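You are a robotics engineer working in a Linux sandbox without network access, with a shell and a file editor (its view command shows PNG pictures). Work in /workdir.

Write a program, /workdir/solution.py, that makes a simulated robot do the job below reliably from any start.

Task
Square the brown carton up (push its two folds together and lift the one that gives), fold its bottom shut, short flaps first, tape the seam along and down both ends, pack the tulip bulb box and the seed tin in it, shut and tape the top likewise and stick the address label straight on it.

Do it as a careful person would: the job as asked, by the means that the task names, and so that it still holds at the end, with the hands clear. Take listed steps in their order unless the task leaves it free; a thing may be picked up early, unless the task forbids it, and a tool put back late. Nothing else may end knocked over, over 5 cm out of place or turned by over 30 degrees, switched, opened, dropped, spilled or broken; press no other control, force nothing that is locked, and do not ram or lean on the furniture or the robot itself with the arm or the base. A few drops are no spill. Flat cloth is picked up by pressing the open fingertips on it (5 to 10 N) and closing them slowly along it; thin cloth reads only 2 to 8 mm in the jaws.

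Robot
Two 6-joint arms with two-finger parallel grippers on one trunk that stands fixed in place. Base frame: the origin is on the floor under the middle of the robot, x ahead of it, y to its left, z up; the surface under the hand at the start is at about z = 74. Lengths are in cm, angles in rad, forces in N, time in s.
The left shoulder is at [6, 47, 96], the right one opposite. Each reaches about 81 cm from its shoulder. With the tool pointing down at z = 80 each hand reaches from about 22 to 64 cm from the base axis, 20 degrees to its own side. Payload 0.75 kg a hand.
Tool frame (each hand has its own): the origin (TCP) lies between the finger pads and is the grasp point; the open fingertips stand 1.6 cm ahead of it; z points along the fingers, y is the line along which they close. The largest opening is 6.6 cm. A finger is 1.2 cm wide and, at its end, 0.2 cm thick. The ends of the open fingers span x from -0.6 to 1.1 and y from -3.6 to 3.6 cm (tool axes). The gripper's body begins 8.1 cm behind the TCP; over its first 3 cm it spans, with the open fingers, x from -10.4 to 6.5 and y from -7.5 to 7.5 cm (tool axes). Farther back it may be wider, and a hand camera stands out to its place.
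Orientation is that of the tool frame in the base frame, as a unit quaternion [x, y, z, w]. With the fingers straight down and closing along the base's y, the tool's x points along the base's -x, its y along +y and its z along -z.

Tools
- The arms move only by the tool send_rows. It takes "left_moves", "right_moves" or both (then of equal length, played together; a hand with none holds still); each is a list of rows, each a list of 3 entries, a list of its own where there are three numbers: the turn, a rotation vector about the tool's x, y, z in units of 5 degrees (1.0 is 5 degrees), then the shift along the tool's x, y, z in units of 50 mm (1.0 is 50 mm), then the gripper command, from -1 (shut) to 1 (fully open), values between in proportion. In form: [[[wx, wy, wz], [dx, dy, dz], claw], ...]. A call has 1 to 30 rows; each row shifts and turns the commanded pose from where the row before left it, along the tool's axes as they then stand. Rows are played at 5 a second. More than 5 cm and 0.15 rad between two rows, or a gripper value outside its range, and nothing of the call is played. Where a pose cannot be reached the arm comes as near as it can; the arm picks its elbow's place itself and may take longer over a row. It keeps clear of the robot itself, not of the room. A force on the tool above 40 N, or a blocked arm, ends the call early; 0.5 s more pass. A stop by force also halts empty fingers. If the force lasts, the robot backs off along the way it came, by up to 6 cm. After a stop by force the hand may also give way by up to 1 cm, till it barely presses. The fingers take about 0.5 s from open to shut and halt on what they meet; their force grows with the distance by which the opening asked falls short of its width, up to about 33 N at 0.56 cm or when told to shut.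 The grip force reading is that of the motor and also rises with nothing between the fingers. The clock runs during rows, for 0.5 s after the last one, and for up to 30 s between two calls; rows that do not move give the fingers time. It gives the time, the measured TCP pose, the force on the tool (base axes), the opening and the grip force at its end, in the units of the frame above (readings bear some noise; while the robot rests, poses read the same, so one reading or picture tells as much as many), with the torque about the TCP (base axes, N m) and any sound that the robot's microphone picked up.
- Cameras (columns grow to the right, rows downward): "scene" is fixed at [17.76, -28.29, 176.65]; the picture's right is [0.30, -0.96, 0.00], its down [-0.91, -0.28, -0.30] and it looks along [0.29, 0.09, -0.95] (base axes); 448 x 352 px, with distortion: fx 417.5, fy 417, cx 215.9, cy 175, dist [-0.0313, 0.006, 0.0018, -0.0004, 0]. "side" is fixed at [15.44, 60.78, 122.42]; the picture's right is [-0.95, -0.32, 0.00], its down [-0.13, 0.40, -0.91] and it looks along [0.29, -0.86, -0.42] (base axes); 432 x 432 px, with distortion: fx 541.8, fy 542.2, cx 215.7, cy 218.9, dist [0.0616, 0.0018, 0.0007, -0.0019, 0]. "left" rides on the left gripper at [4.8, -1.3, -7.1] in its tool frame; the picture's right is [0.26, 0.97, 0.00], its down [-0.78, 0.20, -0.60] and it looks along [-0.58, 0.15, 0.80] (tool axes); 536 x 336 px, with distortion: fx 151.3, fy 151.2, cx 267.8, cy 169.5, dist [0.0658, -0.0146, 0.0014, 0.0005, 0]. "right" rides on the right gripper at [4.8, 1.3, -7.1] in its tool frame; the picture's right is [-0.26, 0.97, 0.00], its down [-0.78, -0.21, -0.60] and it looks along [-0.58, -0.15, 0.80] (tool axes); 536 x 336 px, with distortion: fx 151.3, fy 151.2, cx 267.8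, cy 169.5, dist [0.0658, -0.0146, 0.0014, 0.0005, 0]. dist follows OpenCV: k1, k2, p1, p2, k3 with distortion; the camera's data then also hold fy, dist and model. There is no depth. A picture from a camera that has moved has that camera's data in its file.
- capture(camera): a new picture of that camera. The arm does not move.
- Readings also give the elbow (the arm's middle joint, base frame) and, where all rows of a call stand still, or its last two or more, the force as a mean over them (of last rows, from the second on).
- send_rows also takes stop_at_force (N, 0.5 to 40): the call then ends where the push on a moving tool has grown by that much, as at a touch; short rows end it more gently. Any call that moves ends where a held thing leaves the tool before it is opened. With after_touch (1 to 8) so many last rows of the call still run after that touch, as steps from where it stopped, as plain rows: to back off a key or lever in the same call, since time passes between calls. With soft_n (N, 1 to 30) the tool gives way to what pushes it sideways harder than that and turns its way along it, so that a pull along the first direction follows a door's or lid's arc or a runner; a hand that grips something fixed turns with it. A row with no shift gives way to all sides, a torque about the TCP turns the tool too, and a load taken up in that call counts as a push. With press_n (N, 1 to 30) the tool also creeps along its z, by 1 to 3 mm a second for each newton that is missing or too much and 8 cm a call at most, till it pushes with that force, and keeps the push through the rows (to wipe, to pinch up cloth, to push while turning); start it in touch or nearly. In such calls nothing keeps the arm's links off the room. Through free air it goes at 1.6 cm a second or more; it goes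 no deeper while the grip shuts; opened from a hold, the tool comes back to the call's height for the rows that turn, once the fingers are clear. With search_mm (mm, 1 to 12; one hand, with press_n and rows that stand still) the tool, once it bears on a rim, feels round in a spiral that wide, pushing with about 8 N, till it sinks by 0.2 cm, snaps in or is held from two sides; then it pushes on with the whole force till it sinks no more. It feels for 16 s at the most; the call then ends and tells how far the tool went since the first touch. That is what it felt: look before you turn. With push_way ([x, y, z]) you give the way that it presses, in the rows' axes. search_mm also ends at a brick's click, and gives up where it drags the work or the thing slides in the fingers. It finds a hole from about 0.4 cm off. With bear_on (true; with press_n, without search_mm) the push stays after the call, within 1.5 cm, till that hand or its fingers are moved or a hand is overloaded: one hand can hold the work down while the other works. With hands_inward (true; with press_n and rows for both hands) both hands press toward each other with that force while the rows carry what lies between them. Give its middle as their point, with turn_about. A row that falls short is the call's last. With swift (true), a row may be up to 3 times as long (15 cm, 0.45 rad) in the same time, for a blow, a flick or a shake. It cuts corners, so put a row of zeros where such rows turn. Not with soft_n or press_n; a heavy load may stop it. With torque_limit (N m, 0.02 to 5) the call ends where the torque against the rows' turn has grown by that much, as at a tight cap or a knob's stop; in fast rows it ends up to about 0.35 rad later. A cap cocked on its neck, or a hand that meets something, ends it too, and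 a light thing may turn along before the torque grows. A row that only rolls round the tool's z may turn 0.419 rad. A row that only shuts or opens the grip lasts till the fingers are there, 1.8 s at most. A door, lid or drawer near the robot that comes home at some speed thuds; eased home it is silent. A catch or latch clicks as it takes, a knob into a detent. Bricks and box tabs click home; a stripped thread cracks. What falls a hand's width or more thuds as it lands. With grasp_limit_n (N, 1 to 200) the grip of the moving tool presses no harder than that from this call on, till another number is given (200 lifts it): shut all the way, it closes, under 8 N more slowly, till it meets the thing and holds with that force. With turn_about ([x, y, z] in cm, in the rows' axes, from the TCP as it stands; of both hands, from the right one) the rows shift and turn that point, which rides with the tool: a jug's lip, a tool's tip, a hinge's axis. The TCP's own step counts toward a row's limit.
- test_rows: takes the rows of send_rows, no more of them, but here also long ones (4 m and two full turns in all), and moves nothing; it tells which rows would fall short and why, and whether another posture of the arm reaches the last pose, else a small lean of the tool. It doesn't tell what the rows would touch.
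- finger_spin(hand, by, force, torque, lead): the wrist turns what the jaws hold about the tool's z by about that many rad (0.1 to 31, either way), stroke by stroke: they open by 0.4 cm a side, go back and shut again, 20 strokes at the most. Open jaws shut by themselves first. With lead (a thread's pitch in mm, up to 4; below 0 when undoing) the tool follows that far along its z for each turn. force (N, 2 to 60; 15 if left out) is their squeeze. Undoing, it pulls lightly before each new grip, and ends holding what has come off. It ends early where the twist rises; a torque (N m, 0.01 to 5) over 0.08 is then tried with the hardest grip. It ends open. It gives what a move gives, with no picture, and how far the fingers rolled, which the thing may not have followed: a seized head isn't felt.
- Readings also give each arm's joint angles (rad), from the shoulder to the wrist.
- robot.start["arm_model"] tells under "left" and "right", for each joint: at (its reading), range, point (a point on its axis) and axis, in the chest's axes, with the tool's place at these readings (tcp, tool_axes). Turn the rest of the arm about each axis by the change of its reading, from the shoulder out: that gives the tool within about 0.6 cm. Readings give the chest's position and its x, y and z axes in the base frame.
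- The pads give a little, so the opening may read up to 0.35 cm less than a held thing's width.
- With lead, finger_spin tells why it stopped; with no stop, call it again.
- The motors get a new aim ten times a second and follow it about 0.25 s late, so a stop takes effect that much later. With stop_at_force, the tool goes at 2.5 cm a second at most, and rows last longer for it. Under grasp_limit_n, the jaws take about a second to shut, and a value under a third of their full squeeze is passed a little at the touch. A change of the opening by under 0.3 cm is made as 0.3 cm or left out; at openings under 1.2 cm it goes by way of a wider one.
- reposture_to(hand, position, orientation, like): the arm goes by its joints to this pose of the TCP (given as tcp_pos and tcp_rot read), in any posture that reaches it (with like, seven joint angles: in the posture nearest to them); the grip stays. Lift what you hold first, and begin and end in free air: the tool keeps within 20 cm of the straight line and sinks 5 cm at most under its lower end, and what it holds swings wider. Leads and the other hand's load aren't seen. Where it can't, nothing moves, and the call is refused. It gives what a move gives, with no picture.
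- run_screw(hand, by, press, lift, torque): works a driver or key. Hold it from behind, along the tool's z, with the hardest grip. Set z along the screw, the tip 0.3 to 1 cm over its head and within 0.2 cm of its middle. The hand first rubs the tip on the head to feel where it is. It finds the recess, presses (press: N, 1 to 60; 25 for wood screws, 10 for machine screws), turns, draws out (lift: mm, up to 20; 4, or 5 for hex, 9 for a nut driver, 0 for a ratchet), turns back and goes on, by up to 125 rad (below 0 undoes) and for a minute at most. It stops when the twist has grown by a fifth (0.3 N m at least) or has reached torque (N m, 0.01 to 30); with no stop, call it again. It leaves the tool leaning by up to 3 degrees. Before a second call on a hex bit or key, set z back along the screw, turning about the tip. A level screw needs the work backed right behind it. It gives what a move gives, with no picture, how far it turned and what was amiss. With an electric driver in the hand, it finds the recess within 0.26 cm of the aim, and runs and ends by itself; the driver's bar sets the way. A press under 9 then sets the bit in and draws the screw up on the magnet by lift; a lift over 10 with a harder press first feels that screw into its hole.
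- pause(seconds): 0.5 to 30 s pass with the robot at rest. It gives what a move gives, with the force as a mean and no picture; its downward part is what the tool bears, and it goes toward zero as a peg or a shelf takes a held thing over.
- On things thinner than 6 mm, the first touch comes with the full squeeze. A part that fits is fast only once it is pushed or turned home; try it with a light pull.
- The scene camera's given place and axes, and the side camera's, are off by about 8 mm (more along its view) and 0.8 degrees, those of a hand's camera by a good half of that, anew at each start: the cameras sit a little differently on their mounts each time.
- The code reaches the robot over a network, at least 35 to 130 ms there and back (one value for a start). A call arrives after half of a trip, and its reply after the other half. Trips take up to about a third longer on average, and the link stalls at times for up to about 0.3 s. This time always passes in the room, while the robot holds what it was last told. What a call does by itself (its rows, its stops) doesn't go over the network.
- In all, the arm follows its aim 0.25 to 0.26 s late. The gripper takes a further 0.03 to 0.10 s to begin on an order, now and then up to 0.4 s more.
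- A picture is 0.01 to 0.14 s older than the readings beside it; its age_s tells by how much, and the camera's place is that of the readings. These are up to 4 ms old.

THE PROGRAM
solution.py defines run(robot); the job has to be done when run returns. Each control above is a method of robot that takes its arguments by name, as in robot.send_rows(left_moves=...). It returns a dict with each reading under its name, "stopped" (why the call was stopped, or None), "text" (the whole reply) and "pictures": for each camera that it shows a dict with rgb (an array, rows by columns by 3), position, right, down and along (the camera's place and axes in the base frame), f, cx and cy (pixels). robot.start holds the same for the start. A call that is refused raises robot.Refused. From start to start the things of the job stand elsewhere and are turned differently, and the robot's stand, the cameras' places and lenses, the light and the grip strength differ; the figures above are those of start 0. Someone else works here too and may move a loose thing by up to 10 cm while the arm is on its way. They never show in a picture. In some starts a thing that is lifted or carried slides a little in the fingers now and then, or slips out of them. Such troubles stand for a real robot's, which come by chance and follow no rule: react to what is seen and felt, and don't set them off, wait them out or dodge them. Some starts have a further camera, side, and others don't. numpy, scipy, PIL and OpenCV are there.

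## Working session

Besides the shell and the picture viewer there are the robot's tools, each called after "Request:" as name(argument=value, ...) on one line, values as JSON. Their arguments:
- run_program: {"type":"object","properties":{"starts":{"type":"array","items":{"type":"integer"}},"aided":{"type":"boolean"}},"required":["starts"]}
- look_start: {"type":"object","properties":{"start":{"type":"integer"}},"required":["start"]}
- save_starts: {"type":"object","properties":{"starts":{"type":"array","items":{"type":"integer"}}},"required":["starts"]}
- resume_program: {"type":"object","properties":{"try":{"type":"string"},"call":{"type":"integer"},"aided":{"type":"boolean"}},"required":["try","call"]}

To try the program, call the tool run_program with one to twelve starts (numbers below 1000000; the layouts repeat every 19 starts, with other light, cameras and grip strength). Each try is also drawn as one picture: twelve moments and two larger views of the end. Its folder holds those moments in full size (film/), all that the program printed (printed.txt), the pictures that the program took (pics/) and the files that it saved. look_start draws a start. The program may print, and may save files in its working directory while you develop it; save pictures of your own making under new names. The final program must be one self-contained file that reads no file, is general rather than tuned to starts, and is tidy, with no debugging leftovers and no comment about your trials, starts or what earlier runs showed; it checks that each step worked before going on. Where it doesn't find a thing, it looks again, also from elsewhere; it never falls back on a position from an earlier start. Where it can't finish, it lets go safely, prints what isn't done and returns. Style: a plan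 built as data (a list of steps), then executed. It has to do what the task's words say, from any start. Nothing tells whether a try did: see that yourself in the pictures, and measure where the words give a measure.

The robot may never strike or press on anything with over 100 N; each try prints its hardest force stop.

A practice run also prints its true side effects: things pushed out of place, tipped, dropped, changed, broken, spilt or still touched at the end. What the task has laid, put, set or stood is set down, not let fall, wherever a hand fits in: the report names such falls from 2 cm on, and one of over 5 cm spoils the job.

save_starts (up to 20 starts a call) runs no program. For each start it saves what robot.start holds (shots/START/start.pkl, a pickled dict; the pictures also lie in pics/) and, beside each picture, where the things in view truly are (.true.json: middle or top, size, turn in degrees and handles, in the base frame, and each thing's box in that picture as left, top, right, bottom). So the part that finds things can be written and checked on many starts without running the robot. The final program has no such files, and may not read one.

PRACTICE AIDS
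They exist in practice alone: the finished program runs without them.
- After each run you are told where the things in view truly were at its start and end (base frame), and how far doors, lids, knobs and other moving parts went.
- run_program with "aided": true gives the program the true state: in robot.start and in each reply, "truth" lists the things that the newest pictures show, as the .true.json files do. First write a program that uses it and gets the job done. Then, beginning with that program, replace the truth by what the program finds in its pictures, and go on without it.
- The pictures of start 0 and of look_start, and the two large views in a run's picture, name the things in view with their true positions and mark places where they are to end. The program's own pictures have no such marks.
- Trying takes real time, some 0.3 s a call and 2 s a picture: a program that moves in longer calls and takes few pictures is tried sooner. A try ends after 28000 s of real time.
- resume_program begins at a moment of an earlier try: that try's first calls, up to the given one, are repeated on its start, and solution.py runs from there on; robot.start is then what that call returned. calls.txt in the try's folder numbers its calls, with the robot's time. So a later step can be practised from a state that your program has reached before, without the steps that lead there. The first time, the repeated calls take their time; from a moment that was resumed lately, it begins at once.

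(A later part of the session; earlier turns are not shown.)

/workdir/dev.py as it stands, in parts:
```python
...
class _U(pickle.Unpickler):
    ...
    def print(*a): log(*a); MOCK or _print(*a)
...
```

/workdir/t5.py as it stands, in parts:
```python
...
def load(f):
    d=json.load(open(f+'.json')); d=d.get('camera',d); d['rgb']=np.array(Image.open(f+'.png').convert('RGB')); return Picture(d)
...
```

```bash
cd /workdir; cat src/60_close.py src/65_tape.py src/70_pack.py
```

```text
# ---------------------------------------------------------------- folding an end shut

def grip_for(width):
    return width / 3.3 - 1


def beside_flap(angle, radius, off):
    """How far inward and up from its crease a point lies that is off the outside of a bent flap."""
    return radius * sin(angle) - off * cos(angle), radius * cos(angle) + off * sin(angle)


def at_short_flap(box, side, angle, az, pitch, off=0.4, up=0):
    inward, z = beside_flap(angle, np.interp(angle, (30, 75, 135, 160), (6.3, 4.0, 3.5, 3.3)), off)
    return box.tool(side * (LONG - inward), 0, z - 0.4 + up, 90 + 90 * side + az, pitch, 90 * side)


def at_far_flap(box, angle, off=0.5, back=0):
    inward, z = beside_flap(angle, np.interp(angle, (30, 90), (6.2, 5.5)), off)
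    pose = box.tool(-5.2 - back, WIDE - inward, z, -27, 26, -13)
    return shifted(pose, 3.4 * pose.R[:, 1])


def across_seam(box):
    return box.tool(5, 0, 0.4, -35, 28)


def beside_seam(box):
    return box.tool(1, 5.7, 0.4, -42, 28)


def crease_short_flaps(job):
    """Fold both short flaps in at once, so that the pushes cancel, and let them spring back."""
    rig, box = job.rig, job.box

    def both(*stages):
        return {hand: [at_short_flap(box, side, angle, 0, 60, off, up) for angle, off, up in stages]
                for hand, side in zip(HANDS, (-1, 1))}

    rig.left.grip = rig.right.grip = -1
    rig.fly(**both((0, 3, 8), (0, 2, 0), (105, 0.4, 0)))
    rig.move(**both((0, 2, 0)))
    rig.settle(*HANDS)
    rig.move(step=1, hold=3, **both(*[(angle, 0.4, 0) for angle in range(0, 106, 15)]))
    rig.move(step=2, **both((60, 1, 0), (40, 2.5, 2), (0, 4, 10)))


def pin_short_flaps(job):
    """Overbend the right short flap, hold the left one, and wedge the right fingers between their tips."""
    rig, box = job.rig, job.box

    def left(angle, off=0.4, up=0):
        return at_short_flap(box, -1, angle, -25, np.interp(angle, (45, 100), (20, 25)), off, up)

    def right(angle, off=0.4, up=0):
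        return at_short_flap(box, 1, angle, 0, np.interp(angle, (110, 150), (60, 78)), off, up)

    def wedge(z, roll=-90, s=0):
        return box.tool(s, -2.7, z, 180, 90, roll)

    over = [wedge(9, 90, 5), wedge(9, 0, 5), wedge(9, -90, 5), wedge(5), wedge(2)]
    rig.left.grip = rig.right.grip = -1
    rig.fly(left=[left(45, 1, 8), left(100)], right=[right(45, 1, 10), right(150), *over, wedge(-2)])
    rig.move(left=left(45, 1, 1), right=right(45, 1, 1))
    rig.settle(*HANDS, within=0.25)
    angles = range(60, 151, 15)
    rig.move(step=1, hold=15, push={"left": -4 * Z},
             left=[left(min(angle, 100)) for angle in angles], right=[right(angle) for angle in angles])
    rig.move(left=left(80), push={"left": -2 * Z})
    rig.move(right=[right(120), right(90, 1.5), right(70, 2, 1), *over], swing=0.14)
    rig.settle("right")
    rig.move(right=wedge(-0.6), step=1)
    rig.settle("right")
    rig.jaws(right=grip_for(3.6))
    for width in np.arange(3.92, 6.6, 0.32):
        before = rig.right.width
        rig.jaws(rows=1, right=grip_for(width))
        if rig.right.width - before < 0.17:
            break
    width = rig.right.width
    rig.jaws(rows=1, right=grip_for(width - 0.35))
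    rig.jaws(rows=1, right=grip_for(width + 0.08))
    rig.move(right=wedge(-2.2), step=0.5, hold=1, push={"right": -3 * Z})
    rig.move(left=[left(80, 1.2), shifted(left(80, 1.7), box.way(-8))], push={"left": 0 * Z})


def fold_far_flap(job):
    """One left finger folds the far long flap; the other then hooks the far wall."""
    rig, box = job.rig, job.box
    rig.move(left=[at_far_flap(box, 0, off, back) for off, back in ((2.5, 12), (2.5, 3), (2, 0))], grip={"left": 1})
    rig.settle("left")
    rig.move(left=at_far_flap(box, 0))
    for angle in (20, 45, 70, 90):
        rig.move(left=at_far_flap(box, angle), step=0.7, push={"left": -4.5 * box.way(0, cos(angle), sin(angle))})
    rig.press(left=-7 * Z)
    rig.jaws(rows=2, right=-0.5)
    rig.move(right=[shifted(rig.right.target, box.way(*by)) for by in ((0, 0, 2), (0, -0.5, 5), (8, 0, 14))],
             step=1.5, push={"right": 0 * Z})


def fold_near_flap(job):
    rig, box = job.rig, job.box

    def right(angle, off=0.4):
        inward, z = beside_flap(angle, np.interp(angle, (10, 90), (6.5, 4.5)), off)
        return box.tool(0, inward + 3.3 - WIDE, z, 180, 55)

    rig.right.grip = 1
    rig.fly(right=[shifted(right(0, 2), box.way(2, 0, 10)), right(0, 2), right(90)])
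    rig.move(right=right(0, 2))
    rig.settle("right")
    rig.move(right=right(0))
    hook = rig.left.target
    for angle in (20, 45, 70, 90):
        rig.move(left=hook, right=right(angle), step=0.7,
                 push={"left": box.way(0, -4 * cos(angle), -7), "right": 4 * box.way(0, cos(angle), -sin(angle))})
    rig.press(right=-9 * Z)


def shift_hold(rig, hand, pose, force, grip=1):
    """Lift a hand off the carton and press it down again at pose."""
    rig.press(rows=1, **{hand: 0 * Z})
    rig.move(grip={hand: grip}, **{hand: [shifted(rig.arms[hand].target, 2.5 * Z), shifted(pose, 2.2 * Z)]})
    rig.settle(hand, within=0.25)
    rig.move(step=1, **{hand: pose})
    rig.press(rows=3, **{hand: -force * Z})


def hand_over_flaps(job):
    """Hand over hand, till the left fingers hold both flaps near the right end."""
    rig, box = job.rig, job.box
    shift_hold(rig, "left", box.tool(-6, 0, 0.4, -25, 26), 10)
    shift_hold(rig, "right", box.tool(9.5, 0, 0.4, 180, 50), 8)
    shift_hold(rig, "left", across_seam(box), 12)
    rig.move(right=[shifted(rig.right.target, box.way(*by)) for by in ((0, 0, 2), (8, 0, 14))], push={"right": 0 * Z})


# ---------------------------------------------------------------- taping

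def take_gun(job):
    """Pinch the handle from above, lift it so that the gun swings down in the pinch, and show it to the camera."""
    rig, gun = job.rig, job.gun
    job.held = held_pose(42, 0, 0, 0.9, 0, 0)

    def hand(s, z, pitch=90, az=0):
        return Pose(gun.at(1 + s, 0, 1 + z), aim(gun.yaw + az, pitch))

    def way(az):
        return [hand(0, 20), hand(0, 0), hand(2, 14, 85, 0.3 * az), hand(6, 24, 65, az), hand(8, 28, 35, az),
                hand(9, 32, 8, az), at_roller(job, 26, 10, -30, -4), at_roller(job, 20, 10, -55, -2)]

    outward = azimuth(gun.p - SHOULDER["right"])
    path = best_way(rig.right, (way(wrap(outward + off - gun.yaw)) for off in (45, 55, 35, 70)))
    rig.right.grip = 1
    rig.fly(right=path)
    rig.move(right=hand(0, 3))
    rig.settle("right")
    rig.move(right=path[1], step=1.5)
    rig.jaws(rows=5, limit=200, right=-1)
    rig.move(right=path[2:6], step=2.5, push={"right": 2 * Z})
    rig.right.push = 0 * Z
    job.hold_gun(job.held)
    rig.move(right=path[6:], step=2.5, hold=2)
    job.find_gun_in_hand()


def with_gun(job, gun):
    """The TCP pose that puts the held gun in a pose."""
    R = gun.R @ job.held.R.T
    return Pose(gun.p - R @ job.held.p, R)


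def at_roller(job, s, z, lean, t=0):
    """The TCP pose with the roller's middle at a point over the seam; the gun leans back by lean."""
    R = job.box.R @ turn(Y, -lean) @ np.column_stack([-Z, -X, Y])
    return with_gun(job, Pose(job.box.at(s, t, z) - R @ ROLLER, R))


def roller_place(job):
    pose = job.rig.right.pose
    return job.box.local(pose.p + pose.R @ job.rig.right.lever)


def lay_tape(job):
    """One strip: up the left end, along the seam, down the right end, and cut."""
    rig, box = job.rig, job.box
    wall, top = LONG + CARD / 2 + ROLLER_RADIUS, CARD / 2 + ROLLER_RADIUS
    side = 0.0

    def roll(s, z, lean, push, step=0.7, **options):
        """Move the roller, keeping it over the seam; tell whether tape was heard to unwind."""
        nonlocal side
        rips = rig.heard.count("rip")
        rig.move(right=at_roller(job, s, z, lean, side), step=step, push={"right": box.way(push[0], 0, push[1])}, **options)
        side = np.clip(side - 0.6 * roller_place(job)[1], -2, 2)
        job.trace("roller")
        return rig.heard.count("rip") > rips

    rig.move(step=2.5, right=[at_roller(job, *stage) for stage in (
        (20, 7, -30, -5), (8, 6, -15, -8), (-12, 5, -8, -8), (-15.5, 3, -5, -6), (-15.5, -2, 0, -2), (-15, -5, 0))])
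    rig.settle("right", within=0.2)
    roll(-wall - 0.5, -5.1, -3, (0, 0))
    rig.heard = ""
    roll(-wall + 2, -5.1, -3, (3.8, 0), hold=2)
    for z in (-3.5, -1.5):
        roll(-wall + 2, z, -3, (3.8, 0))
    roll(-wall + 0.6, -0.3, -3, (1.5, 0))
    roll(-wall + 0.6, top + 0.3, -3, (0.5, 0))
    roll(-9.3, top + 0.3, -3, (0.5, 0))
    force = 6.5
    roll(-9, top, -3, (0.5, -force), hold=1)
    shift_hold(rig, "left", beside_seam(box), 12, grip=-1)
    for s in np.linspace(-6, 8.4, 6):
        if not roll(s, top, np.interp(s, (-9, -4, 8.5), (-3, -8, -38)), (0, -force)):
            force = min(force + 2, 11)
    roll(wall + 1, top, -60, (0, 0))
    roll(wall + 1.2, -3.2, -80, (0, 0), step=1)
    for z in (-3.2, -3.9, -4.6):
        roll(wall, z, -84, (-5, 0))
    rig.heard = ""
    for lean in (-50, -42, -35, -28):
        roll(wall, -5.3, lean, (-4, 0), step=1.5)
        if "snap" in rig.heard:
            break
    rig.move(right=at_roller(job, wall + 8, -3, lean), step=1.5, push={"right": 0 * Z})
    rig.move(left=[shifted(rig.left.target, by) for by in (3 * Z, box.way(-10, 8, 14))], push={"left": 0 * Z})


def return_gun(job):
    """Stand the gun on its nose and lower the handle till it lies as it lay."""
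    rig, gun = job.rig, job.gun
    slant = deg(np.arctan2(job.held.R[0, 0], job.held.R[2, 0]))
    reach = (NOSE - job.held.R[:, 0] @ (PINCH * Z - job.held.p)) * X

    def hand(dip, pitch, az, up=0):
        pinch = gun.at(NOSE) + (up + 0.8 * sin(dip)) * Z - aim(gun.yaw + az, dip - 90) @ reach
        R = aim(gun.yaw + az, pitch)
        return Pose(pinch - PINCH * R[:, 2], R)

    def way(pitch, az):
        return [shifted(rig.right.target, 10 * Z), *[hand(55, 55 - slant, az, up) for up in (10, 2)],
                *[hand(dip, np.interp(dip, (0, 55), (pitch, 55 - slant)), np.interp(dip, (0, 30), (0.3 * az, az)))
                  for dip in range(55, -1, -11)]]

    path = best_way(rig.right, (way(pitch, az) for az in (0, 15, 30) for pitch in (70, 52, 90)), onward=True)
    rig.move(right=path[:3], step=2.5)
    rig.settle("right", within=0.3)
    job.trace("gun")
    rig.right.lever = rig.right.heft = np.zeros(3)
    rig.move(right=path[3:], step=1.5)
    job.trace("gun")
    rig.jaws(rows=4, right=0.6)
    job.held = None
    rig.move(right=shifted(rig.right.target, 14 * Z))
    rig.park()


# ---------------------------------------------------------------- turning over

def at_ends(axis, angle, off=0):
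    """Both hands at the end walls, on the axis that the carton has been turned about by angle."""
    return {hand: tip(axis.at(side * (LONG + CARD / 2 + off)),
                      turn(axis.way(1), angle + lead) @ aim(axis.yaw + 90 + 90 * side, pitch * cos(angle + lead), 180))
            for hand, side, pitch, lead in (("left", -1, 15, np.copysign(15, angle)), ("right", 1, 20, 0))}


def turn_over(job):
    """Squeeze the end walls between the open fingertips, level with the centre of mass, and roll both hands."""
    rig, goal = job.rig, job.places["upright"]
    start, end = job.box.moved(z=-HIGH - 1.3), goal.moved(z=-HIGH + 1.3)
    high = [Place((*place.p[:2], 98), place.yaw) for place in (start, end)]
    turning = [(high[0].toward(high[1], angle / 180), angle, 0) for angle in range(0, 181, 20)]
    stages = [(start.moved(z=14), 0, 4), (start, 0, 2), (start, 0, 0), *turning,
              (end.moved(z=1.5), 180, 0), (end, 180, 0), (end, 180, 3), (end.moved(z=18), 180, 5)]

    def hands(way, part=slice(None)):
        return {hand: [at_ends(axis, way * angle, off)[hand] for axis, angle, off in stages[part]] for hand in HANDS}

    way = max((1.0, -1.0), key=lambda w: min(rig.arms[hand].posture(path)[0] for hand, path in hands(w).items()))

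    def go(first, last, squeeze=8, lift=0.5, **options):
        axis = stages[first][0]
        rig.move(**hands(way, slice(first, last)), **options,
                 push={"left": axis.way(squeeze, 0, lift), "right": axis.way(-squeeze, 0, lift)})

    rig.left.grip = rig.right.grip = 1
    rig.fly(**hands(way))
    go(1, 2, 0, 0)
    rig.settle(*HANDS)
    go(2, 3, 0, 0, step=0.6)
    rig.press(rows=4, left=start.way(8), right=start.way(-8))
    go(3, 4, step=2)
    job.trace("box")
    go(4, 7)
    go(7, 10)
    go(10, -3, step=2)
    job.trace("box")
    go(-3, -2, lift=0, step=0.5, hold=1)
    rig.press(rows=3, left=0 * Z, right=0 * Z)
    go(-2, None, 0, 0, step=2)
    rig.park()
    job.box = goal


def shift_carton(job, goal):
    """Squeeze the end walls of the upright carton and slide it to a place."""
    rig = job.rig
    start, end = (place.moved(z=1.3 - HIGH) for place in (job.box, goal))

    def hands(*stages):
        return {hand: [at_ends(axis.moved(z=up), 180, off)[hand] for axis, up, off in stages] for hand in HANDS}

    rig.left.grip = rig.right.grip = 1
    rig.fly(**hands((start, 14, 3), (start, 0, 0), (end, 0, 0), (end, 14, 3)))
    rig.move(**hands((start, 0, 2)))
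    rig.settle(*HANDS, within=0.25)
    rig.move(step=0.8, **hands((start, 0, 0)))
    rig.press(rows=3, left=start.way(6), right=start.way(-6))
    rig.move(step=1.2, hold=1, push={"left": end.way(6), "right": end.way(-6)}, **hands((end, 0.3, 0)))
    rig.press(left=0 * Z, right=0 * Z)
    rig.move(**hands((end, 0, 3), (end, 14, 4)))
    rig.park()
    job.box = goal


# ---------------------------------------------------------------- carrying the tulip box and the tin

def best_way(arm, ways, onward=False):
    """Of several paths, the first that keeps well off the joint limits, or else the best; onward: from where the arm is."""
    rated = []
    for way in ways:
        rated.append((arm.leeway(arm.goal, [arm.target, *way]) if onward else arm.posture(way)[0], way))
        if rated[-1][0] > 0.12:
            break
    return max(rated, key=lambda r: r[0])[1]


def over_item(item, place, up=0, tilt=0, lean=0):
    """The TCP pose for an item's top; the fingers tilt away from the shoulder, and lean along the item."""
    outward = heading(azimuth(place.p - SHOULDER["left"]))
    return Pose(place.at(z=item.height + up - 0.02 * abs(lean)),
                turn(np.cross(outward, Z), tilt) @ aim(place.yaw, 90 - lean))


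def grasps(item, place):
    """The item's place, turned to each way in which the fingers can take it."""
    outward = azimuth(place.p - SHOULDER["left"])
    if item.oblong:
        return sorted((place, place.moved(yaw=180)), key=lambda turned: abs(wrap(turned.yaw - outward)))
    return [Place(place.p, outward + by) for by in (0, 45, -45, 90, -90, 135, -135)]


def carry(job, item, ways):
    """Take an item by its top along the best of ways(place): over it, at it, ..., just over its goal, at its goal."""
    rig, place = job.rig, job.items[item]
    path = best_way(rig.left, ways(place))
    rig.left.grip = 1
    rig.fly(left=path)
    rig.move(left=shifted(path[1], 4 * Z))
    rig.settle("left")
    job.confirm_item(item)
    rig.move(left=path[1], step=1)
    rig.jaws(rows=6, limit=15, left=-1)
    job.trace("item", item)
    if abs(rig.left.width - item.width) > 0.8:
        raise Trouble(f"the fingers missed the {item.name}")
    rig.move(left=path[2:-3], step=2.5, push={"left": item.weight * Z})
    rig.settle("left", within=0.25)
    rig.move(left=path[-3:-1], step=1.5)
    rig.settle("left", within=0.25)
    rig.move(left=path[-1], step=0.7, hold=1)
    job.trace("item", item)
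    rig.left.push, rig.left.trim = 0 * Z, np.zeros(6)
    rig.jaws(left=grip_for(item.width + 0.9))
    rig.move(left=path[:-5:-1][1:], step=2)
    rig.park()


def move_item(job, item, goal):
    """Stand an item elsewhere on the table."""
    def ways(place):
        for lean, start, turned in product((0, 12, 22, 32, 42), grasps(item, place), (0, 180)):
            if lean == 0 or abs(wrap(start.yaw - azimuth(place.p - SHOULDER["left"]))) < 90:
                end = Place(goal.p, start.yaw + wrap(goal.yaw - start.yaw, 180) * item.oblong + turned)
                yield [over_item(item, at, up, lean=lean) for at, up in (
                    (start, 8), (start, -0.2), (start, 9.5), (start.toward(end, 0.5), 10),
                    (end, 9.5), (end, 6), (end, 1.5), (end, -0.2))]

    carry(job, item, ways)
    job.items[item] = goal


def pack(job, item, spot, turns):
    """Stand an item in the carton, spot cm right of its middle."""
    box, floor = job.box, -2 * HIGH + 1.5 * CARD

    def ways(place):
        for yaw, start in product(turns, grasps(item, place)):
            inside = [over_item(item, box.moved(s, 0, floor, yaw), up, tilt) for s, up, tilt in (
                (min(spot, -4.5), 19.5, 12), (min(spot, -3), 9, 7), (spot, 3.2, item.tilt), (spot, 0, item.tilt))]
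            yield [over_item(item, start, up) for up in (8, -0.2, 19.5)] + inside

    carry(job, item, ways)
    job.items[item] = box.moved(spot, 0, floor, turns[0])
```

```bash
cd /workdir; cat src/75_label.py src/80_plan.py src/85_steps.py
```

```text
# ---------------------------------------------------------------- the label

PINCHED = 1.8 - LABEL[0] / 2  # where the label is held, from its middle


def at_label(label, az, back=0, z=0, pitch=12):
    pose = label.tool(PINCHED, 0, z, az, pitch, -90)
    return shifted(pose, -back * heading(label.yaw + az))


def to_label(label, az, pitch):
    """The way of the left hand onto the label's free end, and up with it."""
    return [at_label(label, az, 4.5, 14, pitch), at_label(label, az, 4.5, 0, pitch), at_label(label, az, 0, 0, pitch),
            *[at_label(label.moved(s), az, 0, z, pitch) for s, z in ((-1.5, 1.5), (-3.5, 4), (-6, 9), (-7, 15))]]


def take_label(job, az, pitch):
    """Pinch the end that overhangs the feeder and peel the label off."""
    rig, path = job.rig, to_label(job.label, az, pitch)
    job.label_grip = az, pitch
    rig.left.grip = 0
    rig.fly(left=path)
    rig.move(left=path[1])
    rig.settle("left")
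    rig.move(left=path[2], step=1)
    rig.settle("left")
    rig.jaws(rows=5, limit=200, left=-1)
    rig.move(left=path[3:], step=1)
    job.trace("label")


def stick_label(job):
    """Lay the label on the far half of the top; the right fingers dab it down before the left ones let go."""
    rig, box = job.rig, job.box
    goal = box.moved(t=3.4)

    def left(z, pitch=26, back=0):
        return at_label(goal, job.label_grip[0], back, z, pitch)

    def right(s, z):
        return goal.tool(s, 0, z, 180, 65)

    def dab(s):
        rig.move(right=[shifted(rig.right.target, 1.2 * Z), right(s, 1.5)], push={"right": 0 * Z})
        rig.move(right=right(s, 0.4), step=0.6)
        rig.press(right=-6 * Z)

    rig.right.grip = grip_for(4.2)
    rig.fly(right=[right(14, 14), right(4.5, 0), right(-5, 0)])
    rig.move(left=[left(12, 15), left(8, 15)])
    rig.settle("left")
    job.trace("label")
    rig.move(left=left(3, 20), step=1)
    rig.move(left=left(0.6), step=0.7)
    rig.settle("left")
    job.trace("label")
    rig.move(right=right(4.7, 3))
    rig.settle("right")
    for s in (4.7, 2.2, -0.3):
        dab(s)
    job.trace("label")
    rig.move(left=left(1.1), grip={"left": grip_for(1.2)}, hold=2)
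    rig.move(left=left(1.1, back=3), step=0.5)
    job.trace("label")
    rig.move(left=[left(3, back=10), left(14, back=14)], step=2)
    for s in (-2.6, -4.9):
        dab(s)
    rig.move(right=[right(-4.9, 3), right(5, 14)], push={"right": 0 * Z})
    rig.park()
    job.trace("label")


# ---------------------------------------------------------------- finding room for each stage

HAND_BODY = np.vstack([cuboid((-2, 2), np.linspace(-7.5, 7.5, 5), (-11.1, -8.1)),
                       cuboid((-10.4, -6), (-2.5, 2.5), (-13, -8.1)), cuboid(6.5, (-2, 2), (-10, -7.1)),
                       cuboid((-2, 3), (-3, 3), (-22, -18, -14))])


def hand_points(poses, width=6.6):
    fingers = [cuboid(both_ways(0.6 + 0.22 * back), both_ways(width / 2 + 0.2 + 0.2 * back), FINGERTIP - back)
               for back in (0, 3, 6)]
    return np.vstack([np.vstack([HAND_BODY, *fingers]) @ pose.R.T + pose.p for pose in poses])


def sheet(s, t, z):
    """Points all over a level rectangle with these ends."""
    return cuboid(*[np.linspace(*ends, int((ends[1] - ends[0]) / 3.5) + 2) for ends in (s, t)], z)


def shortfall(*margins):
    return sum(min(margin, 0) ** 2 for margin in margins)


class Need:
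    """What a stage needs, in the carton's frame: free room, table underfoot, and hands in reach."""

    def __init__(self, room, feet=None, width=6.6, **poses):
        self.room = np.vstack([room, *[hand_points(path, width) for path in poses.values()]])
        self.feet = feet
        self.wrists = {hand: vec(*[pose.p - HAND * pose.R[:, 2] for pose in path]) for hand, path in poses.items()}

    def strain(self, job, place):
        points = place.world(self.room) + Z
        points = points[points[:, 2] < TABLE + 16]
        margins = [2 * (block.distance(points).min() - 1.5) for block in job.fixtures()] if len(points) else []
        for hand, wrists in self.wrists.items():
            reach = norm(place.world(wrists) - SHOULDER[hand], axis=1)
            margins += [58.5 - reach.max(), (reach.min() - 20) / 2]
        if self.feet is not None:
            margins.append(job.inland(place.world(self.feet)).min() / 2)
        return shortfall(*margins)


def lying_needs():
    """For sliding the flat carton, for cracking it, for raising its walls, and for leaning them over."""
    across = both_ways(HIGH + FLAP - 1)
    feet, body = cuboid((0, 2 * LONG), both_ways(HIGH + 4), 0), sheet((1, FLAT - 1), across, 0.5)
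    leaning = np.vstack([sheet((-z, 2 * LONG), both_ways(HIGH + FLAP + 0.5), z) for z in (0, 4, 7.5, 11)])
    return (Need(body),
            Need(body, feet, 0, left=[at_left_fold(ORIGIN, -1, 0, pitch) for pitch in (66, 52)],
                 right=[at_right_fold(ORIGIN, 1, z) for z in (0, 10)]),
            Need(body, left=[behind_left_fold(ORIGIN, s) for s in (-3, 0)],
                 right=[shifted(astride_fold(ORIGIN, 15, 0), 2.2 * X)]),
            Need(leaning, feet, left=[behind_left_fold(ORIGIN, s) for s in (-3, 0)], right=[astride_fold(ORIGIN, 135)]))


def pinch_needs(angle):
    """For each direction from which the right hand can pinch the near flap, the most level first."""
    top = top_wall(ORIGIN, angle)
    return {way: Need(top.p, right=to_near_flap(top, *way)[1:]) for way in product((13, 18, 23), (0, -15, -30))}


def standing_need(level):
    low, turned = TABLE - level, 0 if level == ON_FLAPS else 180
    slack = 2 if level == ON_FLAPS else 0.7
    body = sheet(both_ways(LONG + slack), both_ways(WIDE + slack), (low + 2, low + 7))
    roller = sheet((-18, 16), (-6, 3), -6.5)
    ends = [at_ends(ORIGIN.moved(z=-HIGH - 1.3 * cos(turned)), way * turned, 3) for way in (1.0, -1.0)]
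    left = [at_short_flap(ORIGIN, -1, 100, -25, 25), at_far_flap(ORIGIN, 90), across_seam(ORIGIN), beside_seam(ORIGIN)]
    return Need(np.vstack([body, roller]), cuboid(both_ways(LONG + 2 * slack - 4), both_ways(WIDE + 2 * slack - 4), 0),
                left=left + [end["left"] for end in ends], right=[end["right"] for end in ends] + [ORIGIN.tool(0, WIDE, 5 - turned / 12, 90, 87, -90)])


def standing_place(job, level, distance):
    """A free place at about that distance from the left shoulder, with the seam pointing to it."""
    need, rated = standing_need(level), []
    for az, farther, yaw in product(range(-72, -51), (-3, -2, -1, 0, 1), range(-12, 13, 4)):
        place = Place((*(SHOULDER["left"] + (distance + farther) * heading(az))[:2], level), az + yaw)
        rated.append((need.strain(job, place) + ((az + 61) / 10) ** 2 + (farther / 2) ** 2 + (yaw / 10) ** 2, place))
    return min(rated, key=lambda r: r[0])[1]


def best_shift(job, flat, leaning, pinches):
    """The strain and the shift of the best place, right of flat, to lean the walls over and pinch the flap."""
    return min((leaning.strain(job, flat.moved(shift)) + shift / 15
                + min(need.strain(job, flat.moved(shift)) + (pitch - 13) / 10 for (pitch, _), need in pinches.items()), shift)
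               for shift in (0, 4, 8, 12))


def lying_place(job):
    """Where to square the carton: where it lies, unless there is too little room or reach there."""
    sliding, cracking, raising, leaning = lying_needs()
    start, pinches, rated = job.flat, pinch_needs(85), []
    places = [Place((x, y, TABLE), start.yaw + yaw) for x, y, yaw in
              product(range(26, 51, 2), range(-18, 7, 2), range(-24, 25, 6))]
    for place in [start, *places]:
        effort = norm(place.at(FLAT / 2) - start.at(FLAT / 2)) / 10 + abs(place.yaw - start.yaw) / 10 + (place is not start)
        rated.append((effort + cracking.strain(job, place) + raising.strain(job, place)
                      + shortfall((18 - abs(place.yaw + 88)) / 4), place))
    rated = [(cost + best_shift(job, place, leaning, pinches)[0]
              + sum(sliding.strain(job, start.toward(place, share)) for share in (0.3, 0.6)), place)
             for cost, place in sorted(rated, key=lambda r: r[0])[:60]]
    return min(rated, key=lambda r: r[0])[1]


def box_block(box):
    return Block(box, both_ways(LONG + CARD / 2), both_ways(WIDE + CARD / 2), (TABLE - box.p[2], CARD))


def label_grips(job):
    """For each azimuth and pitch of the left fingers at the label: the room that they need, and their drawback."""
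    grips = {}
    for az, pitch in product((-20, -30, -10, -40), (12, 20)):
        way = to_label(job.label, az, pitch)
        room = hand_points(way[1:5], 3.3)
        grips[az, pitch] = room, (abs(az + 20) / 20 + (pitch - 12) / 8 + shortfall(
            STAND.distance(room).min() - 0.5, 20 * (job.rig.left.posture(way)[0] - 0.1)))
    return grips


def label_strain(box, room, drawback):
    return drawback + shortfall(box_block(box).distance(room).min() - 1.5)


def labelling_place(job):
    """Where the shut carton leaves the left hand room at the feeder."""
    ends = at_ends(ORIGIN.moved(z=1.3 - HIGH), 180, 3)
    need = Need(sheet(both_ways(LONG), both_ways(WIDE), -5), cuboid(both_ways(LONG - 3), both_ways(WIDE - 3), 0),
                left=[ends["left"], at_label(ORIGIN.moved(t=3.4), -20, pitch=26)], right=[ends["right"]])
    grips = label_grips(job).values()

    def cost(place):
        way = norm(place.p - job.box.p)
        return min(label_strain(place, *grip) for grip in grips) + (way > 0) * (1 + way / 10 + need.strain(job, place))

    return min((Place(job.box.p + (x, y, 0), job.box.yaw) for x, y in product(range(-6, 9, 2), range(0, -25, -2))), key=cost)


def working_room(job):
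    """Points that the carton and the hands will sweep in the stages still to come before packing."""
    points = [job.places[stage].world(standing_need(level).room)
              for stage, level in (("on flaps", ON_FLAPS), ("upright", ON_BOTTOM))]
    sliding, cracking, raising, leaning = lying_needs()
    flat = job.places["flat"]
    shift = best_shift(job, flat, leaning, pinch_needs(85))[1]
    points += [job.flat.toward(flat, share).world(sliding.room) for share in (0, 0.5)]
    points += [flat.world(cracking.room), flat.world(raising.room), flat.moved(shift).world(leaning.room)]
    points = np.vstack(points)
    return points[points[:, 2] < TABLE + 11]


def item_strain(job, item, place, room, margin=0):
    """How badly an item at place is in the way, or out of easy reach."""
    reach = norm((place.p - SHOULDER["left"])[:2])
    return shortfall(item_block(item, place).distance(room).min() - 2 - margin, 55 - 2 * margin - reach, (reach - 24) / 2)


def waiting_place(job, item, room):
    """A free place on the table where an item can wait."""
    start, rated = job.items[item], []
    blocks = job.fixtures() + [item_block(other, place) for other, place in job.items.items() if other != item]
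    outline = sheet(both_ways(item.length / 2), both_ways(item.width / 2), 1)
    for x, y, yaw in product(range(20, 60, 2), range(0, 44, 2), range(-90, 90, 30) if item.oblong else [0]):
        place = Place((x, y, TABLE), start.yaw + yaw)
        points = place.world(outline)
        footing = job.inland(points).min() - 2.5
        if footing > -1.5:
            rated.append((item_strain(job, item, place, room, 1.5) + norm(place.p - start.p) / 20 + abs(yaw) / 120
                          + shortfall(2 * footing, *[2 * block.distance(points, level=True).min() - 8 for block in blocks]), place))
    return min(rated, key=lambda r: r[0])[1]


# ---------------------------------------------------------------- the steps and their checks

def expect(condition, complaint):
    if not condition:
        raise Trouble(complaint)


def calibrate(job):
    job.rig.park()
    views = job.eyes.survey("left") + job.eyes.survey("right")
    expect(len(views) > 5, "the hand cameras did not make out the table")
    misfit = job.eyes.calibrate(views)
    job.trace("misfit", misfit)
    for hand in HANDS:
        expect(sum(view[0] == hand and m < 60 for view, m in zip(views, misfit)) > 3, f"the {hand} views disagree")


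def take_stock(job):
    job.find_label()
    job.find_table()
    job.find_gun()
    job.find_lying_carton()
    for item in (TULIPS, TIN):
        job.find_item(item)
    job.places = {"flat": lying_place(job), "on flaps": standing_place(job, ON_FLAPS, 67.5),
                  "upright": standing_place(job, ON_BOTTOM, 60)}
    job.trace("places")


def clear_way(job, item):
    room = working_room(job)
    if item_strain(job, item, job.find_item(item), room) > 0.1:
        move_item(job, item, waiting_place(job, item, room))
        expect(item_strain(job, item, job.find_item(item), room) < 1, f"the {item.name} is still in the way")


def place_carton(job):
    def off():
        return max(norm(job.flat.at(s) - goal.at(s)) for s in (0, FLAT))

    goal = job.places["flat"]
    job.find_lying_carton()
    if off() > 1.5:
        slide_carton(job, goal)
        job.find_lying_carton()
        expect(off() < 1.5 + job.attempt, "the flat carton did not come along")


def open_carton(job):
    job.find_lying_carton()
    if job.angle < 12:
        crack_carton(job, 66, (92, 88), 13 + 2 * job.attempt)
        job.find_lying_carton()
    expect(job.angle >= 12, "the fold did not give")


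def square_carton(job):
    job.find_lying_carton()
    overbend_carton(job, best_shift(job, job.flat, lying_needs()[-1], pinch_needs(85))[1])
    job.find_lying_carton()
    expect(72 < job.angle < 105, "the carton is not square")


def raise_carton(job):
    job.find_lying_carton()
    goal, top = job.places["on flaps"], top_wall(job.flat, job.angle)

    def dislike(way):
        leeway = job.rig.right.posture(to_near_flap(top, *way) + standing_up(top, goal, *way))[0]
        return needs[way].strain(job, job.flat) + way[0] / 10 + abs(way[1]) / 50 + shortfall(20 * (leeway - 0.1))

    needs = pinch_needs(job.angle)
    job.trace("pinch", min(needs, key=dislike))
    stand_carton(job, goal, *min(needs, key=dislike))
    job.find_box(job.box, OPEN)


def fold_short_flaps(job):
    job.find_box(job.box, OPEN)
    crease_short_flaps(job)
    job.rig.park()
    job.find_box(job.box, CREASED)


def fold_long_flaps(job):
    pin_short_flaps(job)
    job.trace("box")
    fold_far_flap(job)
    job.trace("box")
    fold_near_flap(job)
    job.trace("box")
    hand_over_flaps(job)
    job.rig.park("right")
    job.find_box(job.box, SHUT, lookouts=())


def tape_seam(job):
    take_gun(job)
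    lay_tape(job)
    return_gun(job)
    job.find_box(job.box, SHUT)


def turn_carton(job):
    turn_over(job)
    job.find_box(job.box, OPEN)


def pack_item(job, item, spot, turns):
    job.find_box(job.box, OPEN)
    job.find_item(item)
    pack(job, item, spot, turns)


def clear_feeder(job):
    job.find_label()
    goal = labelling_place(job)
    job.trace("az", goal.p - job.box.p)
    if norm(goal.p - job.box.p) > 0:
        shift_carton(job, goal)
        job.find_box(goal, SHUT)
        expect(norm(goal.p - job.box.p) < 2, "the carton did not come along")


def label_carton(job):
    job.find_label()
    grips = label_grips(job)
    take_label(job, *min(grips, key=lambda grip: label_strain(job.box, *grips[grip])))
    job.trace("az", job.label_grip)
    stick_label(job)


Step = namedtuple("Step", "what action details tries", defaults=((), 1))

PLAN = [
    Step("calibrate the arms", calibrate, tries=2),
    Step("find the things", take_stock, tries=2),
    Step("stand the tulip bulb box out of the way", clear_way, (TULIPS,), 4),
    Step("stand the seed tin out of the way", clear_way, (TIN,), 4),
    Step("slide the flat carton to where there is room", place_carton, tries=3),
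    Step("push the folds together and lift one", open_carton, tries=4),
    Step("square the carton up", square_carton, tries=2),
    Step("stand the carton bottom up", raise_carton),
    Step("fold the bottom's short flaps", fold_short_flaps),
    Step("fold the bottom's long flaps", fold_long_flaps),
    Step("tape the bottom", tape_seam),
    Step("turn the carton over", turn_carton),
    Step("pack the tulip bulb box", pack_item, (TULIPS, 0.2, (90, -90)), 3),
    Step("pack the seed tin", pack_item, (TIN, -5.9, (160, -160)), 3),
    Step("fold the top's short flaps", fold_short_flaps),
    Step("fold the top's long flaps", fold_long_flaps),
    Step("tape the top", tape_seam),
    Step("make room at the label feeder", clear_feeder, tries=2),
    Step("stick the label on", label_carton),
]


def let_go(job):
    """Stop pushing, open the fingers and take both hands clear."""
    rig = job.rig
    for arm in rig.arms.values():
        arm.push = arm.lever = arm.heft = np.zeros(3)
    rig.jaws(left=1, right=1)
    rig.park()


def carry_out(job, step):
    for job.attempt in range(step.tries):
        try:
            step.action(job, *step.details)
            return True
        except Trouble as trouble:
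            print(f"Trouble with '{step.what}': {trouble}")
        let_go(job)
    return False


def run(robot):
    job = Job(robot)
    for done, step in enumerate(PLAN):
        if not carry_out(job, step):
            print("Not done:", "; ".join(step.what for step in PLAN[done:]))
            return
    print("The carton is packed, taped and labelled.")
```

```bash
cd /workdir; cat dev.py mk.py e.py ed.py lg.sh ma.sh t13.py
```

```text
# ---------------- development harness (not part of the final program)
import warnings; warnings.simplefilter("ignore")
import os,pickle,base64,zlib,time,traceback,io
np.set_printoptions(suppress=True,precision=2,linewidth=200)
_print=print
MOCK=bool(os.environ.get('MOCK')); TRACE=set(); LOG=[]
def log(*a,end='\n'): LOG.append(' '.join(map(str,a))+end); MOCK and _print(*a,end=end)
def flush():
    if not MOCK: open('log.txt','w').write(''.join(LOG))
class Proxy:
    def __init__(s,robot,n=0): s.r=robot; s.n=n; s.start=robot.start; s.Refused=robot.Refused; s.truth={}; s.all={}; s.t=0; s.pics=0; s.note(robot.start)
    def note(s,r):
        if isinstance(r.get('truth'),list) and r['truth']: s.truth={t['name']:t for t in r['truth']}; s.all.update(s.truth)
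        if 'left_tcp_pos' in r: s.last=r; s.t=r.get('t',0)
    def __getattr__(s,k):
        if k.startswith('__') or k=='r': raise AttributeError(k)
        def f(**kw):
            s.n+=1; r=getattr(s.r,k)(**kw); s.note(r); s.pics+=k=='capture'
            ex=[l[:200] for l in r.get('text','').split('\n') if l.strip() and not l.startswith(('t:','left_','right_','left joints','right joints','chest ','truth','picture'))] if k!='capture' else []
            if ex: log('  [',s.n,ex,']') if 'heard' not in ex[0] or len(ex)>1 else log(ex[0][7:].upper(),end=' ')
            return r
        return f
    def __getstate__(s): return {'n':s.n,'all':s.all,'last':{k:v for k,v in s.last.items() if k!='pictures'}}
Eyes.__getstate__=lambda s:{**s.__dict__,'latest':{}}
class _P(pickle.Pickler):
    def persistent_id(s,o):
        if isinstance(o,type) and globals().get(o.__name__) is o and o.__module__==__name__: return o.__name__
class _U(pickle.Unpickler):
    def persistent_load(s,n): return globals()[n]
def ck(job,name):
    if not MOCK: f=io.BytesIO(); _P(f).dump(job); open(f'ck_{name}.bin','wb').write(zlib.compress(f.getvalue()))
    log(f'== {name} call {job.rig.robot.n} t {job.rig.robot.t:.0f}'); flush()
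def restore(robot):
    job=_U(io.BytesIO(zlib.decompress(base64.b64decode(SAVED)))).load(); old=job.rig.robot.__dict__
    if MOCK: robot.load(old['last'],old['all'],{h:a.sent for h,a in job.rig.arms.items()})
    job.rig.robot=Proxy(robot,old['n']); job.rig.robot.all={**old['all'],**job.rig.robot.all}; job.rig.robot.last=old['last']; job.rig.heard=''; return job
def show(job,*hands,tag=''):
    for h in hands:
        a=job.rig.arms[h]; p,t=a.pose,a.target
        log(f' {tag}{h[0]} tip',tip_of(t).round(1),'err',(tip_of(p)-tip_of(t)).round(2),deg(rotvec(p.R@t.R.T)).round(1),'F',a.force.round(0),'w',a.width)
def tbox(T):
    T={k[13:]:v for k,v in T.items() if k.startswith('brown carton')}
    ax=lambda **S:unit(sum(s*vec(*T[n.replace('_',' ')]['axis']) for n,s in S.items() if n.replace('_',' ') in T))
    a=ax(left_wall=-1,right_wall=-1,back_wall=-1)
    e=ax(front_bottom_flap=-1,back_bottom_flap=1,front_top_flap=1,back_top_flap=-1)
    u=ax(left_bottom_flap=1,right_bottom_flap=-1,left_top_flap=-1,right_top_flap=1)
    c=np.mean([vec(*T[n]['centre'])+d for n,d in (('left wall',10.68*e),('right wall',-10.68*e),('back wall',-7.68*u),('',7.68*u)) if n in T],0)
    e=unit(e-a*(a@e)); return c,np.column_stack([e,a,np.cross(e,a)]),deg(np.arccos(e@u))
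def describe(T):
    s=' '.join(f"{n[13:].replace(' wall','W').replace(' bottom flap','B').replace(' top flap','T')}={t['now']:.0f}" for n,t in sorted(T.items()) if "now" in t and (abs(t["now"])>2.5 or "wall" in n) and n[13:] not in ("back wall","right wall"))
    try: c,R,th=tbox(T); s+=f" c={c.round(1)} yaw={wrap(azimuth(R[:,0])+90,180)-90:.0f} ez={R[2,0]:.2f} a={R[:,1].round(2)}"
    except Exception: pass
    return s
def state(job,*cams,tag=''):
    r=job.rig.robot; T={}
    for c in cams or ('scene',): r.truth={}; r.capture(camera=c); T.update(r.truth)
    r.truth=T; log('   ',tag,describe(T)); return T
def gun_pose(job,cam='right'):
    r=job.rig.robot
    if cam: r.capture(camera=cam)
    g=r.all['red tape gun']; P=job.rig.right.pose; h=vec(*g['handles'][0]); d=vec(*g['centre'])-h
    w=unit(np.cross(d,P.R[:,1])); u=turn(w,-deg(np.arctan2(1.8,9.35)))@unit(d); G=np.column_stack([u,np.cross(w,u),w]); return Pose(P.R.T@(h-P.p),P.R.T@G)
pl=lambda p:f"({p.p[0]:.1f},{p.p[1]:.1f},{p.yaw:.0f})"
def report(job,name,place,extras,match,picture):
    r=job.rig.robot; T=r.truth; s=f"   see {name} {pl(place) if place else ''} {np.round(extras,1) if len(extras) else ''} m={match:.2f} #{r.n}"
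    try:
        if name=='held': h=gun_pose(job,None); s+=f" true {deg(np.arctan2(h.R[0,0],h.R[2,0])):.1f} {(h.R.T@h.p).round(1)} roller err {(held_pose(*extras).p+held_pose(*extras).R@ROLLER-h.p-h.R@ROLLER).round(1)}"
        elif 'carton' in name:
            s+=' | '+describe(T); w=T['brown carton']
            if name[0]=='l': s+=f" front err {(place.at(LONG)-w['centre'])[:2].round(1)} {wrap(place.yaw-w['yaw'],90):.1f}"
            else: l=place.local(vec(*w['centre'])); s+=f" wall {l.round(1)} {wrap(place.yaw-w['yaw'],180):.1f}"
        else:
            t=T[{'label':'address label','tape gun':'red tape gun'}.get(name,name)]; c=t['handles'][0] if name=='tape gun' else t['centre']
            s+=f" err {(place.p-c)[:2].round(1)} {wrap(place.yaw-t['yaw'],90):.0f}"
    except Exception as e: pass
    log(s)
Job.report=report
def trace(job,k,*a):
    arm=job.rig.right; box=job.box; r=job.rig.robot
    if k=='places': log('   places',{n:pl(p) for n,p in job.places.items()},'from',pl(job.flat),'leaflet',[(pl(b.place),b.half.round()) for b in job.leaflet[:1]]); return
    if k in('misfit','floor','az','pinch'): log('  ',k,*[np.round(x,1 if k!='misfit' else 0) for x in a]); return
    if MOCK: return
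    if k=='hands': show(job,*HANDS); return
    aided=bool(r.all) and k in TRACE
    if k=='roller':
        f=lambda P:box.local(P.p+P.R@arm.lever).round(1); s=''
        if aided: h=gun_pose(job); P=arm.pose; G=box.R.T@P.R@h.R; s=f"true {box.local(P.p+P.R@(h.p+h.R@ROLLER)).round(1)} lean {deg(np.arctan2(G[0,0],-G[2,0])):.0f}"
        log('  ',f(arm.target),f(arm.pose),(box.R.T@arm.force).round(),arm.width,s); return
    if k=='item': show(job,'left')
    if not aided: return
    if k in('box','tube'): show(job,*HANDS); state(job,'scene')
    if k=='label': r.capture(camera='scene'); l=r.all['address label']; log('   label',box.local(vec(*l['centre'])).round(1),round(wrap(l['yaw']+90-box.yaw)),l['tilt'],l['foot_top_z'])
    if k=='item': r.capture(camera='left'); t=r.all[a[0].name]; log('    item',t['centre'],t['yaw'],t['tilt'],box and box.local(vec(*t['centre'])).round(1))
    if k=='gun': r.capture(camera='right'); g=r.all['red tape gun']; log('  gun',g['handles'][0],g['yaw'],g['tilt'],g['foot_top_z']); show(job,'right')
Job.trace=trace

def go(robot,first=0,last=99,job=None):
    global print
    job=job or (restore(robot) if 'SAVED' in globals() else Job(Proxy(robot))); globals()['JOB']=job
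    if MOCK: robot.job=job
    def print(*a): log(*a); MOCK or _print(*a)
    try:
        for i,step in list(enumerate(PLAN))[first:last]:
            log('##',i,step.what)
            if MOCK: robot.step=i
            if not carry_out(job,step): print('GAVE UP at',i); break
            ck(job,str(i+1))
    except Exception as e:
        if MOCK: raise
        print('CRASH',repr(e)[:200]); log(traceback.format_exc())
    flush(); return job
# mk.py EXP [N... | RUN:CK] : build solution.py from src/*.py + dev.py + EXP; dry-run it
import sys,glob,base64,subprocess,os
s=''.join(open(f).read() for f in sorted(glob.glob('src/[0-8]*.py')))+open('dev.py').read(); a=sys.argv[2:]
if a and ':' in a[0]:
    r,c=a[0].split(':'); d=(glob.glob(f'runs/{r}') or glob.glob(f'runs/{int(r):03d}_*'))[0]
    s+=f"SAVED={base64.b64encode(open(f'{d}/ck_{c}.bin','rb').read())!r}\n"
    print(os.path.basename(d),[l for l in open(d+'/log.txt') if f'== {c} ' in l][-1:]); a=[str(int(d.split('start')[-1])%19)]
open('solution.py','w').write(s+open(sys.argv[1]).read())
if a: subprocess.run(['python3','mock2.py',*a])
TRACE={'item','label'}
def run(robot):
    go(robot)
def sub(f,a,b,n=1):
    import glob
    f=glob.glob(f'/workdir/src/{f}*')[0] if f[0].isdigit() else f
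    s=open(f).read(); assert a in s,(f,a); open(f,'w').write(s.replace(a,b) if n==0 else s.replace(a,b,n))
def func(f,name,new):
    """replace a top-level def (or method, if name starts with spaces)"""
    import glob,re
    f=glob.glob(f'/workdir/src/{f}*')[0]; s=open(f).read(); ind=name[:len(name)-len(name.lstrip())]
    m=re.search(r'^'+ind+r'def '+name.strip()+r'\(.*\n(?:(?:'+ind+r'[ \t].*)?\n)*',s,re.M); assert m,name
    old=m.group(0); tail=old[len(old.rstrip('\n')):]
    open(f,'w').write(s[:m.start()]+(new.strip('\n')+tail if new else '')+s[m.end():])
#!/bin/bash
# lg.sh RUNDIR first [last] : log of steps first..last
awk -v a="$2" -v b="${3:-99}" '/## [0-9]+ /{match($0,/## [0-9]+/); n=substr($0,RSTART+3,RLENGTH-3)+0} n>=a&&n<=b' runs/$1*/log.txt | sed 's/brown carton//; s/  */ /g; s/; the commanded pose.*//' | awk '$0!=p{print}{p=$0}' | cut -c1-${W:-190}
#!/bin/bash
export OMP_NUM_THREADS=1 OPENBLAS_NUM_THREADS=1
python3 mock2.py 0 1 2 3 4 5 6 7 8 9 > /tmp/m1.txt 2>&1 &
python3 mock2.py 10 11 12 13 14 15 16 17 18 > /tmp/m2.txt 2>&1; wait; cat /tmp/m1.txt /tmp/m2.txt | sed "s/'//g; s/leaflet \[.*\]))\]//; s/calls //; s/rows //"
from t7 import *
from t5 import load
import glob,sys
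def getjob(run,ck):
    import io,zlib,pickle
    class U(pickle.Unpickler):
        def persistent_load(s,n): return globals()[n]
    return U(io.BytesIO(zlib.decompress(open(f'runs/{run}/ck_{ck}.bin','rb').read()))).load()
def scenes(run):
    j=getjob(run,1); out=[]
    for f in sorted(glob.glob(f'runs/{run}/pics/*scene.png')):
        P=load(f[:-4]); P.nudge(j.eyes.scene_error); P.name=f.split('/')[-1]; out.append(P)
    return out
def sheet_of(ims,cols):
    w,h=ims[0].size; M=Image.new('RGB',(w*cols,h*((len(ims)+cols-1)//cols)))
    for i,t in enumerate(ims): M.paste(t,(w*(i%cols),h*(i//cols)))
    M.save('v/a.png')
if __name__=='__main__':
    ims=[]
    for run in ('081_start4','081_start0'):
        P=scenes(run)[3]; print(P.name)
        for a,sp in ((2,1),(28,12)):
            g=search(P,tube_shape(a),TABLE,range(-135,-39,5)); p,x,m=locate([P],tube_shape,g,[a],(3,3,10,sp)); print(pl(g),pl(p),x,m); ims.append(draw(P,[put(p,tube_shape(*x))],2).crop((200,150,800,650)))
    sheet_of(ims,2)
```

```bash
cd /workdir; cat t7.py t5.py core.py | head -70; python3 - <<'E'
import pickle,numpy as np
for i in range(19):
    s=pickle.load(open(f'shots/{i}/start.pkl','rb')); p=s['pictures']['scene']
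    print(i,np.round(p['position']),np.round(p['along'],2),np.shape(p['rgb'])[:2],round(p['f']),'side' in s['pictures'])
E
```

```text
from lay3 import *
from PIL import Image,ImageDraw
import time
def draw(P,items,k=2):
    im=Image.fromarray(P.rgb).resize((P.rgb.shape[1]*k,P.rgb.shape[0]*k),Image.BICUBIC); d=ImageDraw.Draw(im)
    for parts in items:
        for _,c in parts:
            w,_=rim(P,c)
            for u in P.pixel(w@c): d.point(tuple((u+0.5)*k),fill=(0,255,255))
    return im
put=lambda pl,sh:[(s,pl.world(c)) for s,c in sh]
if __name__=='__main__':
  for n in range(19):
    s,T,L=layout(n); P=Picture(s['pictures']['scene']); t0=time.time(); out=[]
    def rep(k,pl,m,tp,ty,per): out.append(f"{k} {m:.2f} {(pl.p-tp)[:2].round(1)} {wrap(pl.yaw-ty,per):.0f}")
    pl,x,m=locate([P],tube_shape,search(P,tube_shape(2),TABLE,range(-140,-39,5)),(2,),(3,3,10,0.5)); rep('flat',pl,m,L.p,L.yaw,360)
    sh=label_shape()+[('grey',cuboid((6.2,8.5),(-6,6),0)),('grey',cuboid((-3,8),(4.3,6),0)),('grey',cuboid((-3,8),(-6,-4.3),0))]
    lb,x,m=locate([P],label_shape,search(P,sh,LABEL_LEVEL,range(-180,180,10))); t=T['address label']; rep('lab',lb,m,vec(*t['centre']),t['yaw']+90,360); av=[Block(lb,(-7,9),(-7,7),(-9,1))]
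    for it in (TULIPS,TIN):
        pl,x,m=locate([P],lambda:item_shape(it),search(P,item_shape(it),TABLE,range(0,180,10) if it.oblong else [0],av)); t=T[it.name]; rep(it.name[:3],pl,m,vec(*t['centre']),t['yaw'] if it.oblong else pl.yaw,180); av.append(Block(pl,(-8,8),(-4,4),(0,7)))
    pl,x,m=locate([P],gun_shape,search(P,gun_shape()[:2],GUN_LEVEL,range(-180,180,10)))
    if 'red tape gun' in T: t=T['red tape gun']; rep('gun',pl,m,vec(*t['handles'][0]),t['yaw'],360)
    else: out.append(f'gun {m:.2f} yaw {pl.yaw:.0f}')
    print(n,' | '.join(out))
  print(time.time()-t0)
from core import *
import json
from PIL import Image
def load(f):
    d=json.load(open(f+'.json')); d=d.get('camera',d); d['rgb']=np.array(Image.open(f+'.png').convert('RGB')); return Picture(d)
if __name__=='__main__':
    print(open('runs/079_start4/pics/591_scene.json').read()[:600])
    P=load('runs/079_start4/pics/591_scene'); box=Place((35,-6.6,84.5),-61)
    t,z=np.meshgrid(np.arange(-10,10,.05),np.arange(3,-14,-.05)); pts=box.world(np.stack([0*t-10.85,t,z],-1))
    Image.fromarray(P.sample(P.rgb,pts)).save('v/a.png')
import glob as _g
exec(''.join(open(f).read() for f in sorted(_g.glob('/workdir/src/[0-8]*.py')))+open('/workdir/dev.py').read())
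0 [ 18. -28. 177.] [ 0.29  0.09 -0.95] (352, 448) 418 True
1 [ 11.   6. 197.] [ 0.31 -0.21 -0.93] (352, 448) 464 True
2 [ -2. -21. 207.] [ 0.32  0.04 -0.95] (352, 448) 467 True
3 [  6. -46. 212.] [ 0.31  0.23 -0.92] (352, 448) 467 True
4 [ 12.  15. 213.] [ 0.24 -0.15 -0.96] (352, 448) 463 True
5 [ 21. -18. 182.] [ 0.17 -0.01 -0.99] (352, 448) 397 True
6 [ 21. -12. 176.] [ 0.14  0.01 -0.99] (352, 448) 384 True
7 [ 21.  16. 170.] [ 0.13 -0.27 -0.95] (352, 448) 385 True
8 [ 44. -13. 216.] [-0.09  0.01 -1.  ] (352, 448) 467 True
9 [  1.  11. 206.] [ 0.32 -0.15 -0.94] (352, 448) 467 True
10 [  3. -19. 177.] [ 0.32  0.09 -0.94] (352, 448) 396 True
11 [ -8.  -1. 191.] [ 0.37  0.02 -0.93] (352, 448) 352 True
12 [ 17. -11. 183.] [ 0.17  0.01 -0.99] (352, 448) 403 True
13 [-14.   4. 207.] [ 0.35 -0.16 -0.92] (352, 448) 467 True
14 [ 22.   0. 175.] [ 0.17 -0.28 -0.95] (352, 448) 355 True
15 [ 16.   4. 178.] [ 0.3  -0.12 -0.95] (352, 448) 390 True
16 [ 27.  14. 177.] [ 0.18 -0.32 -0.93] (352, 448) 384 True
17 [  3.  10. 174.] [ 0.34 -0.17 -0.92] (352, 448) 386 True
18 [ 15.  -1. 178.] [ 0.26 -0.06 -0.96] (352, 448) 341 True
```

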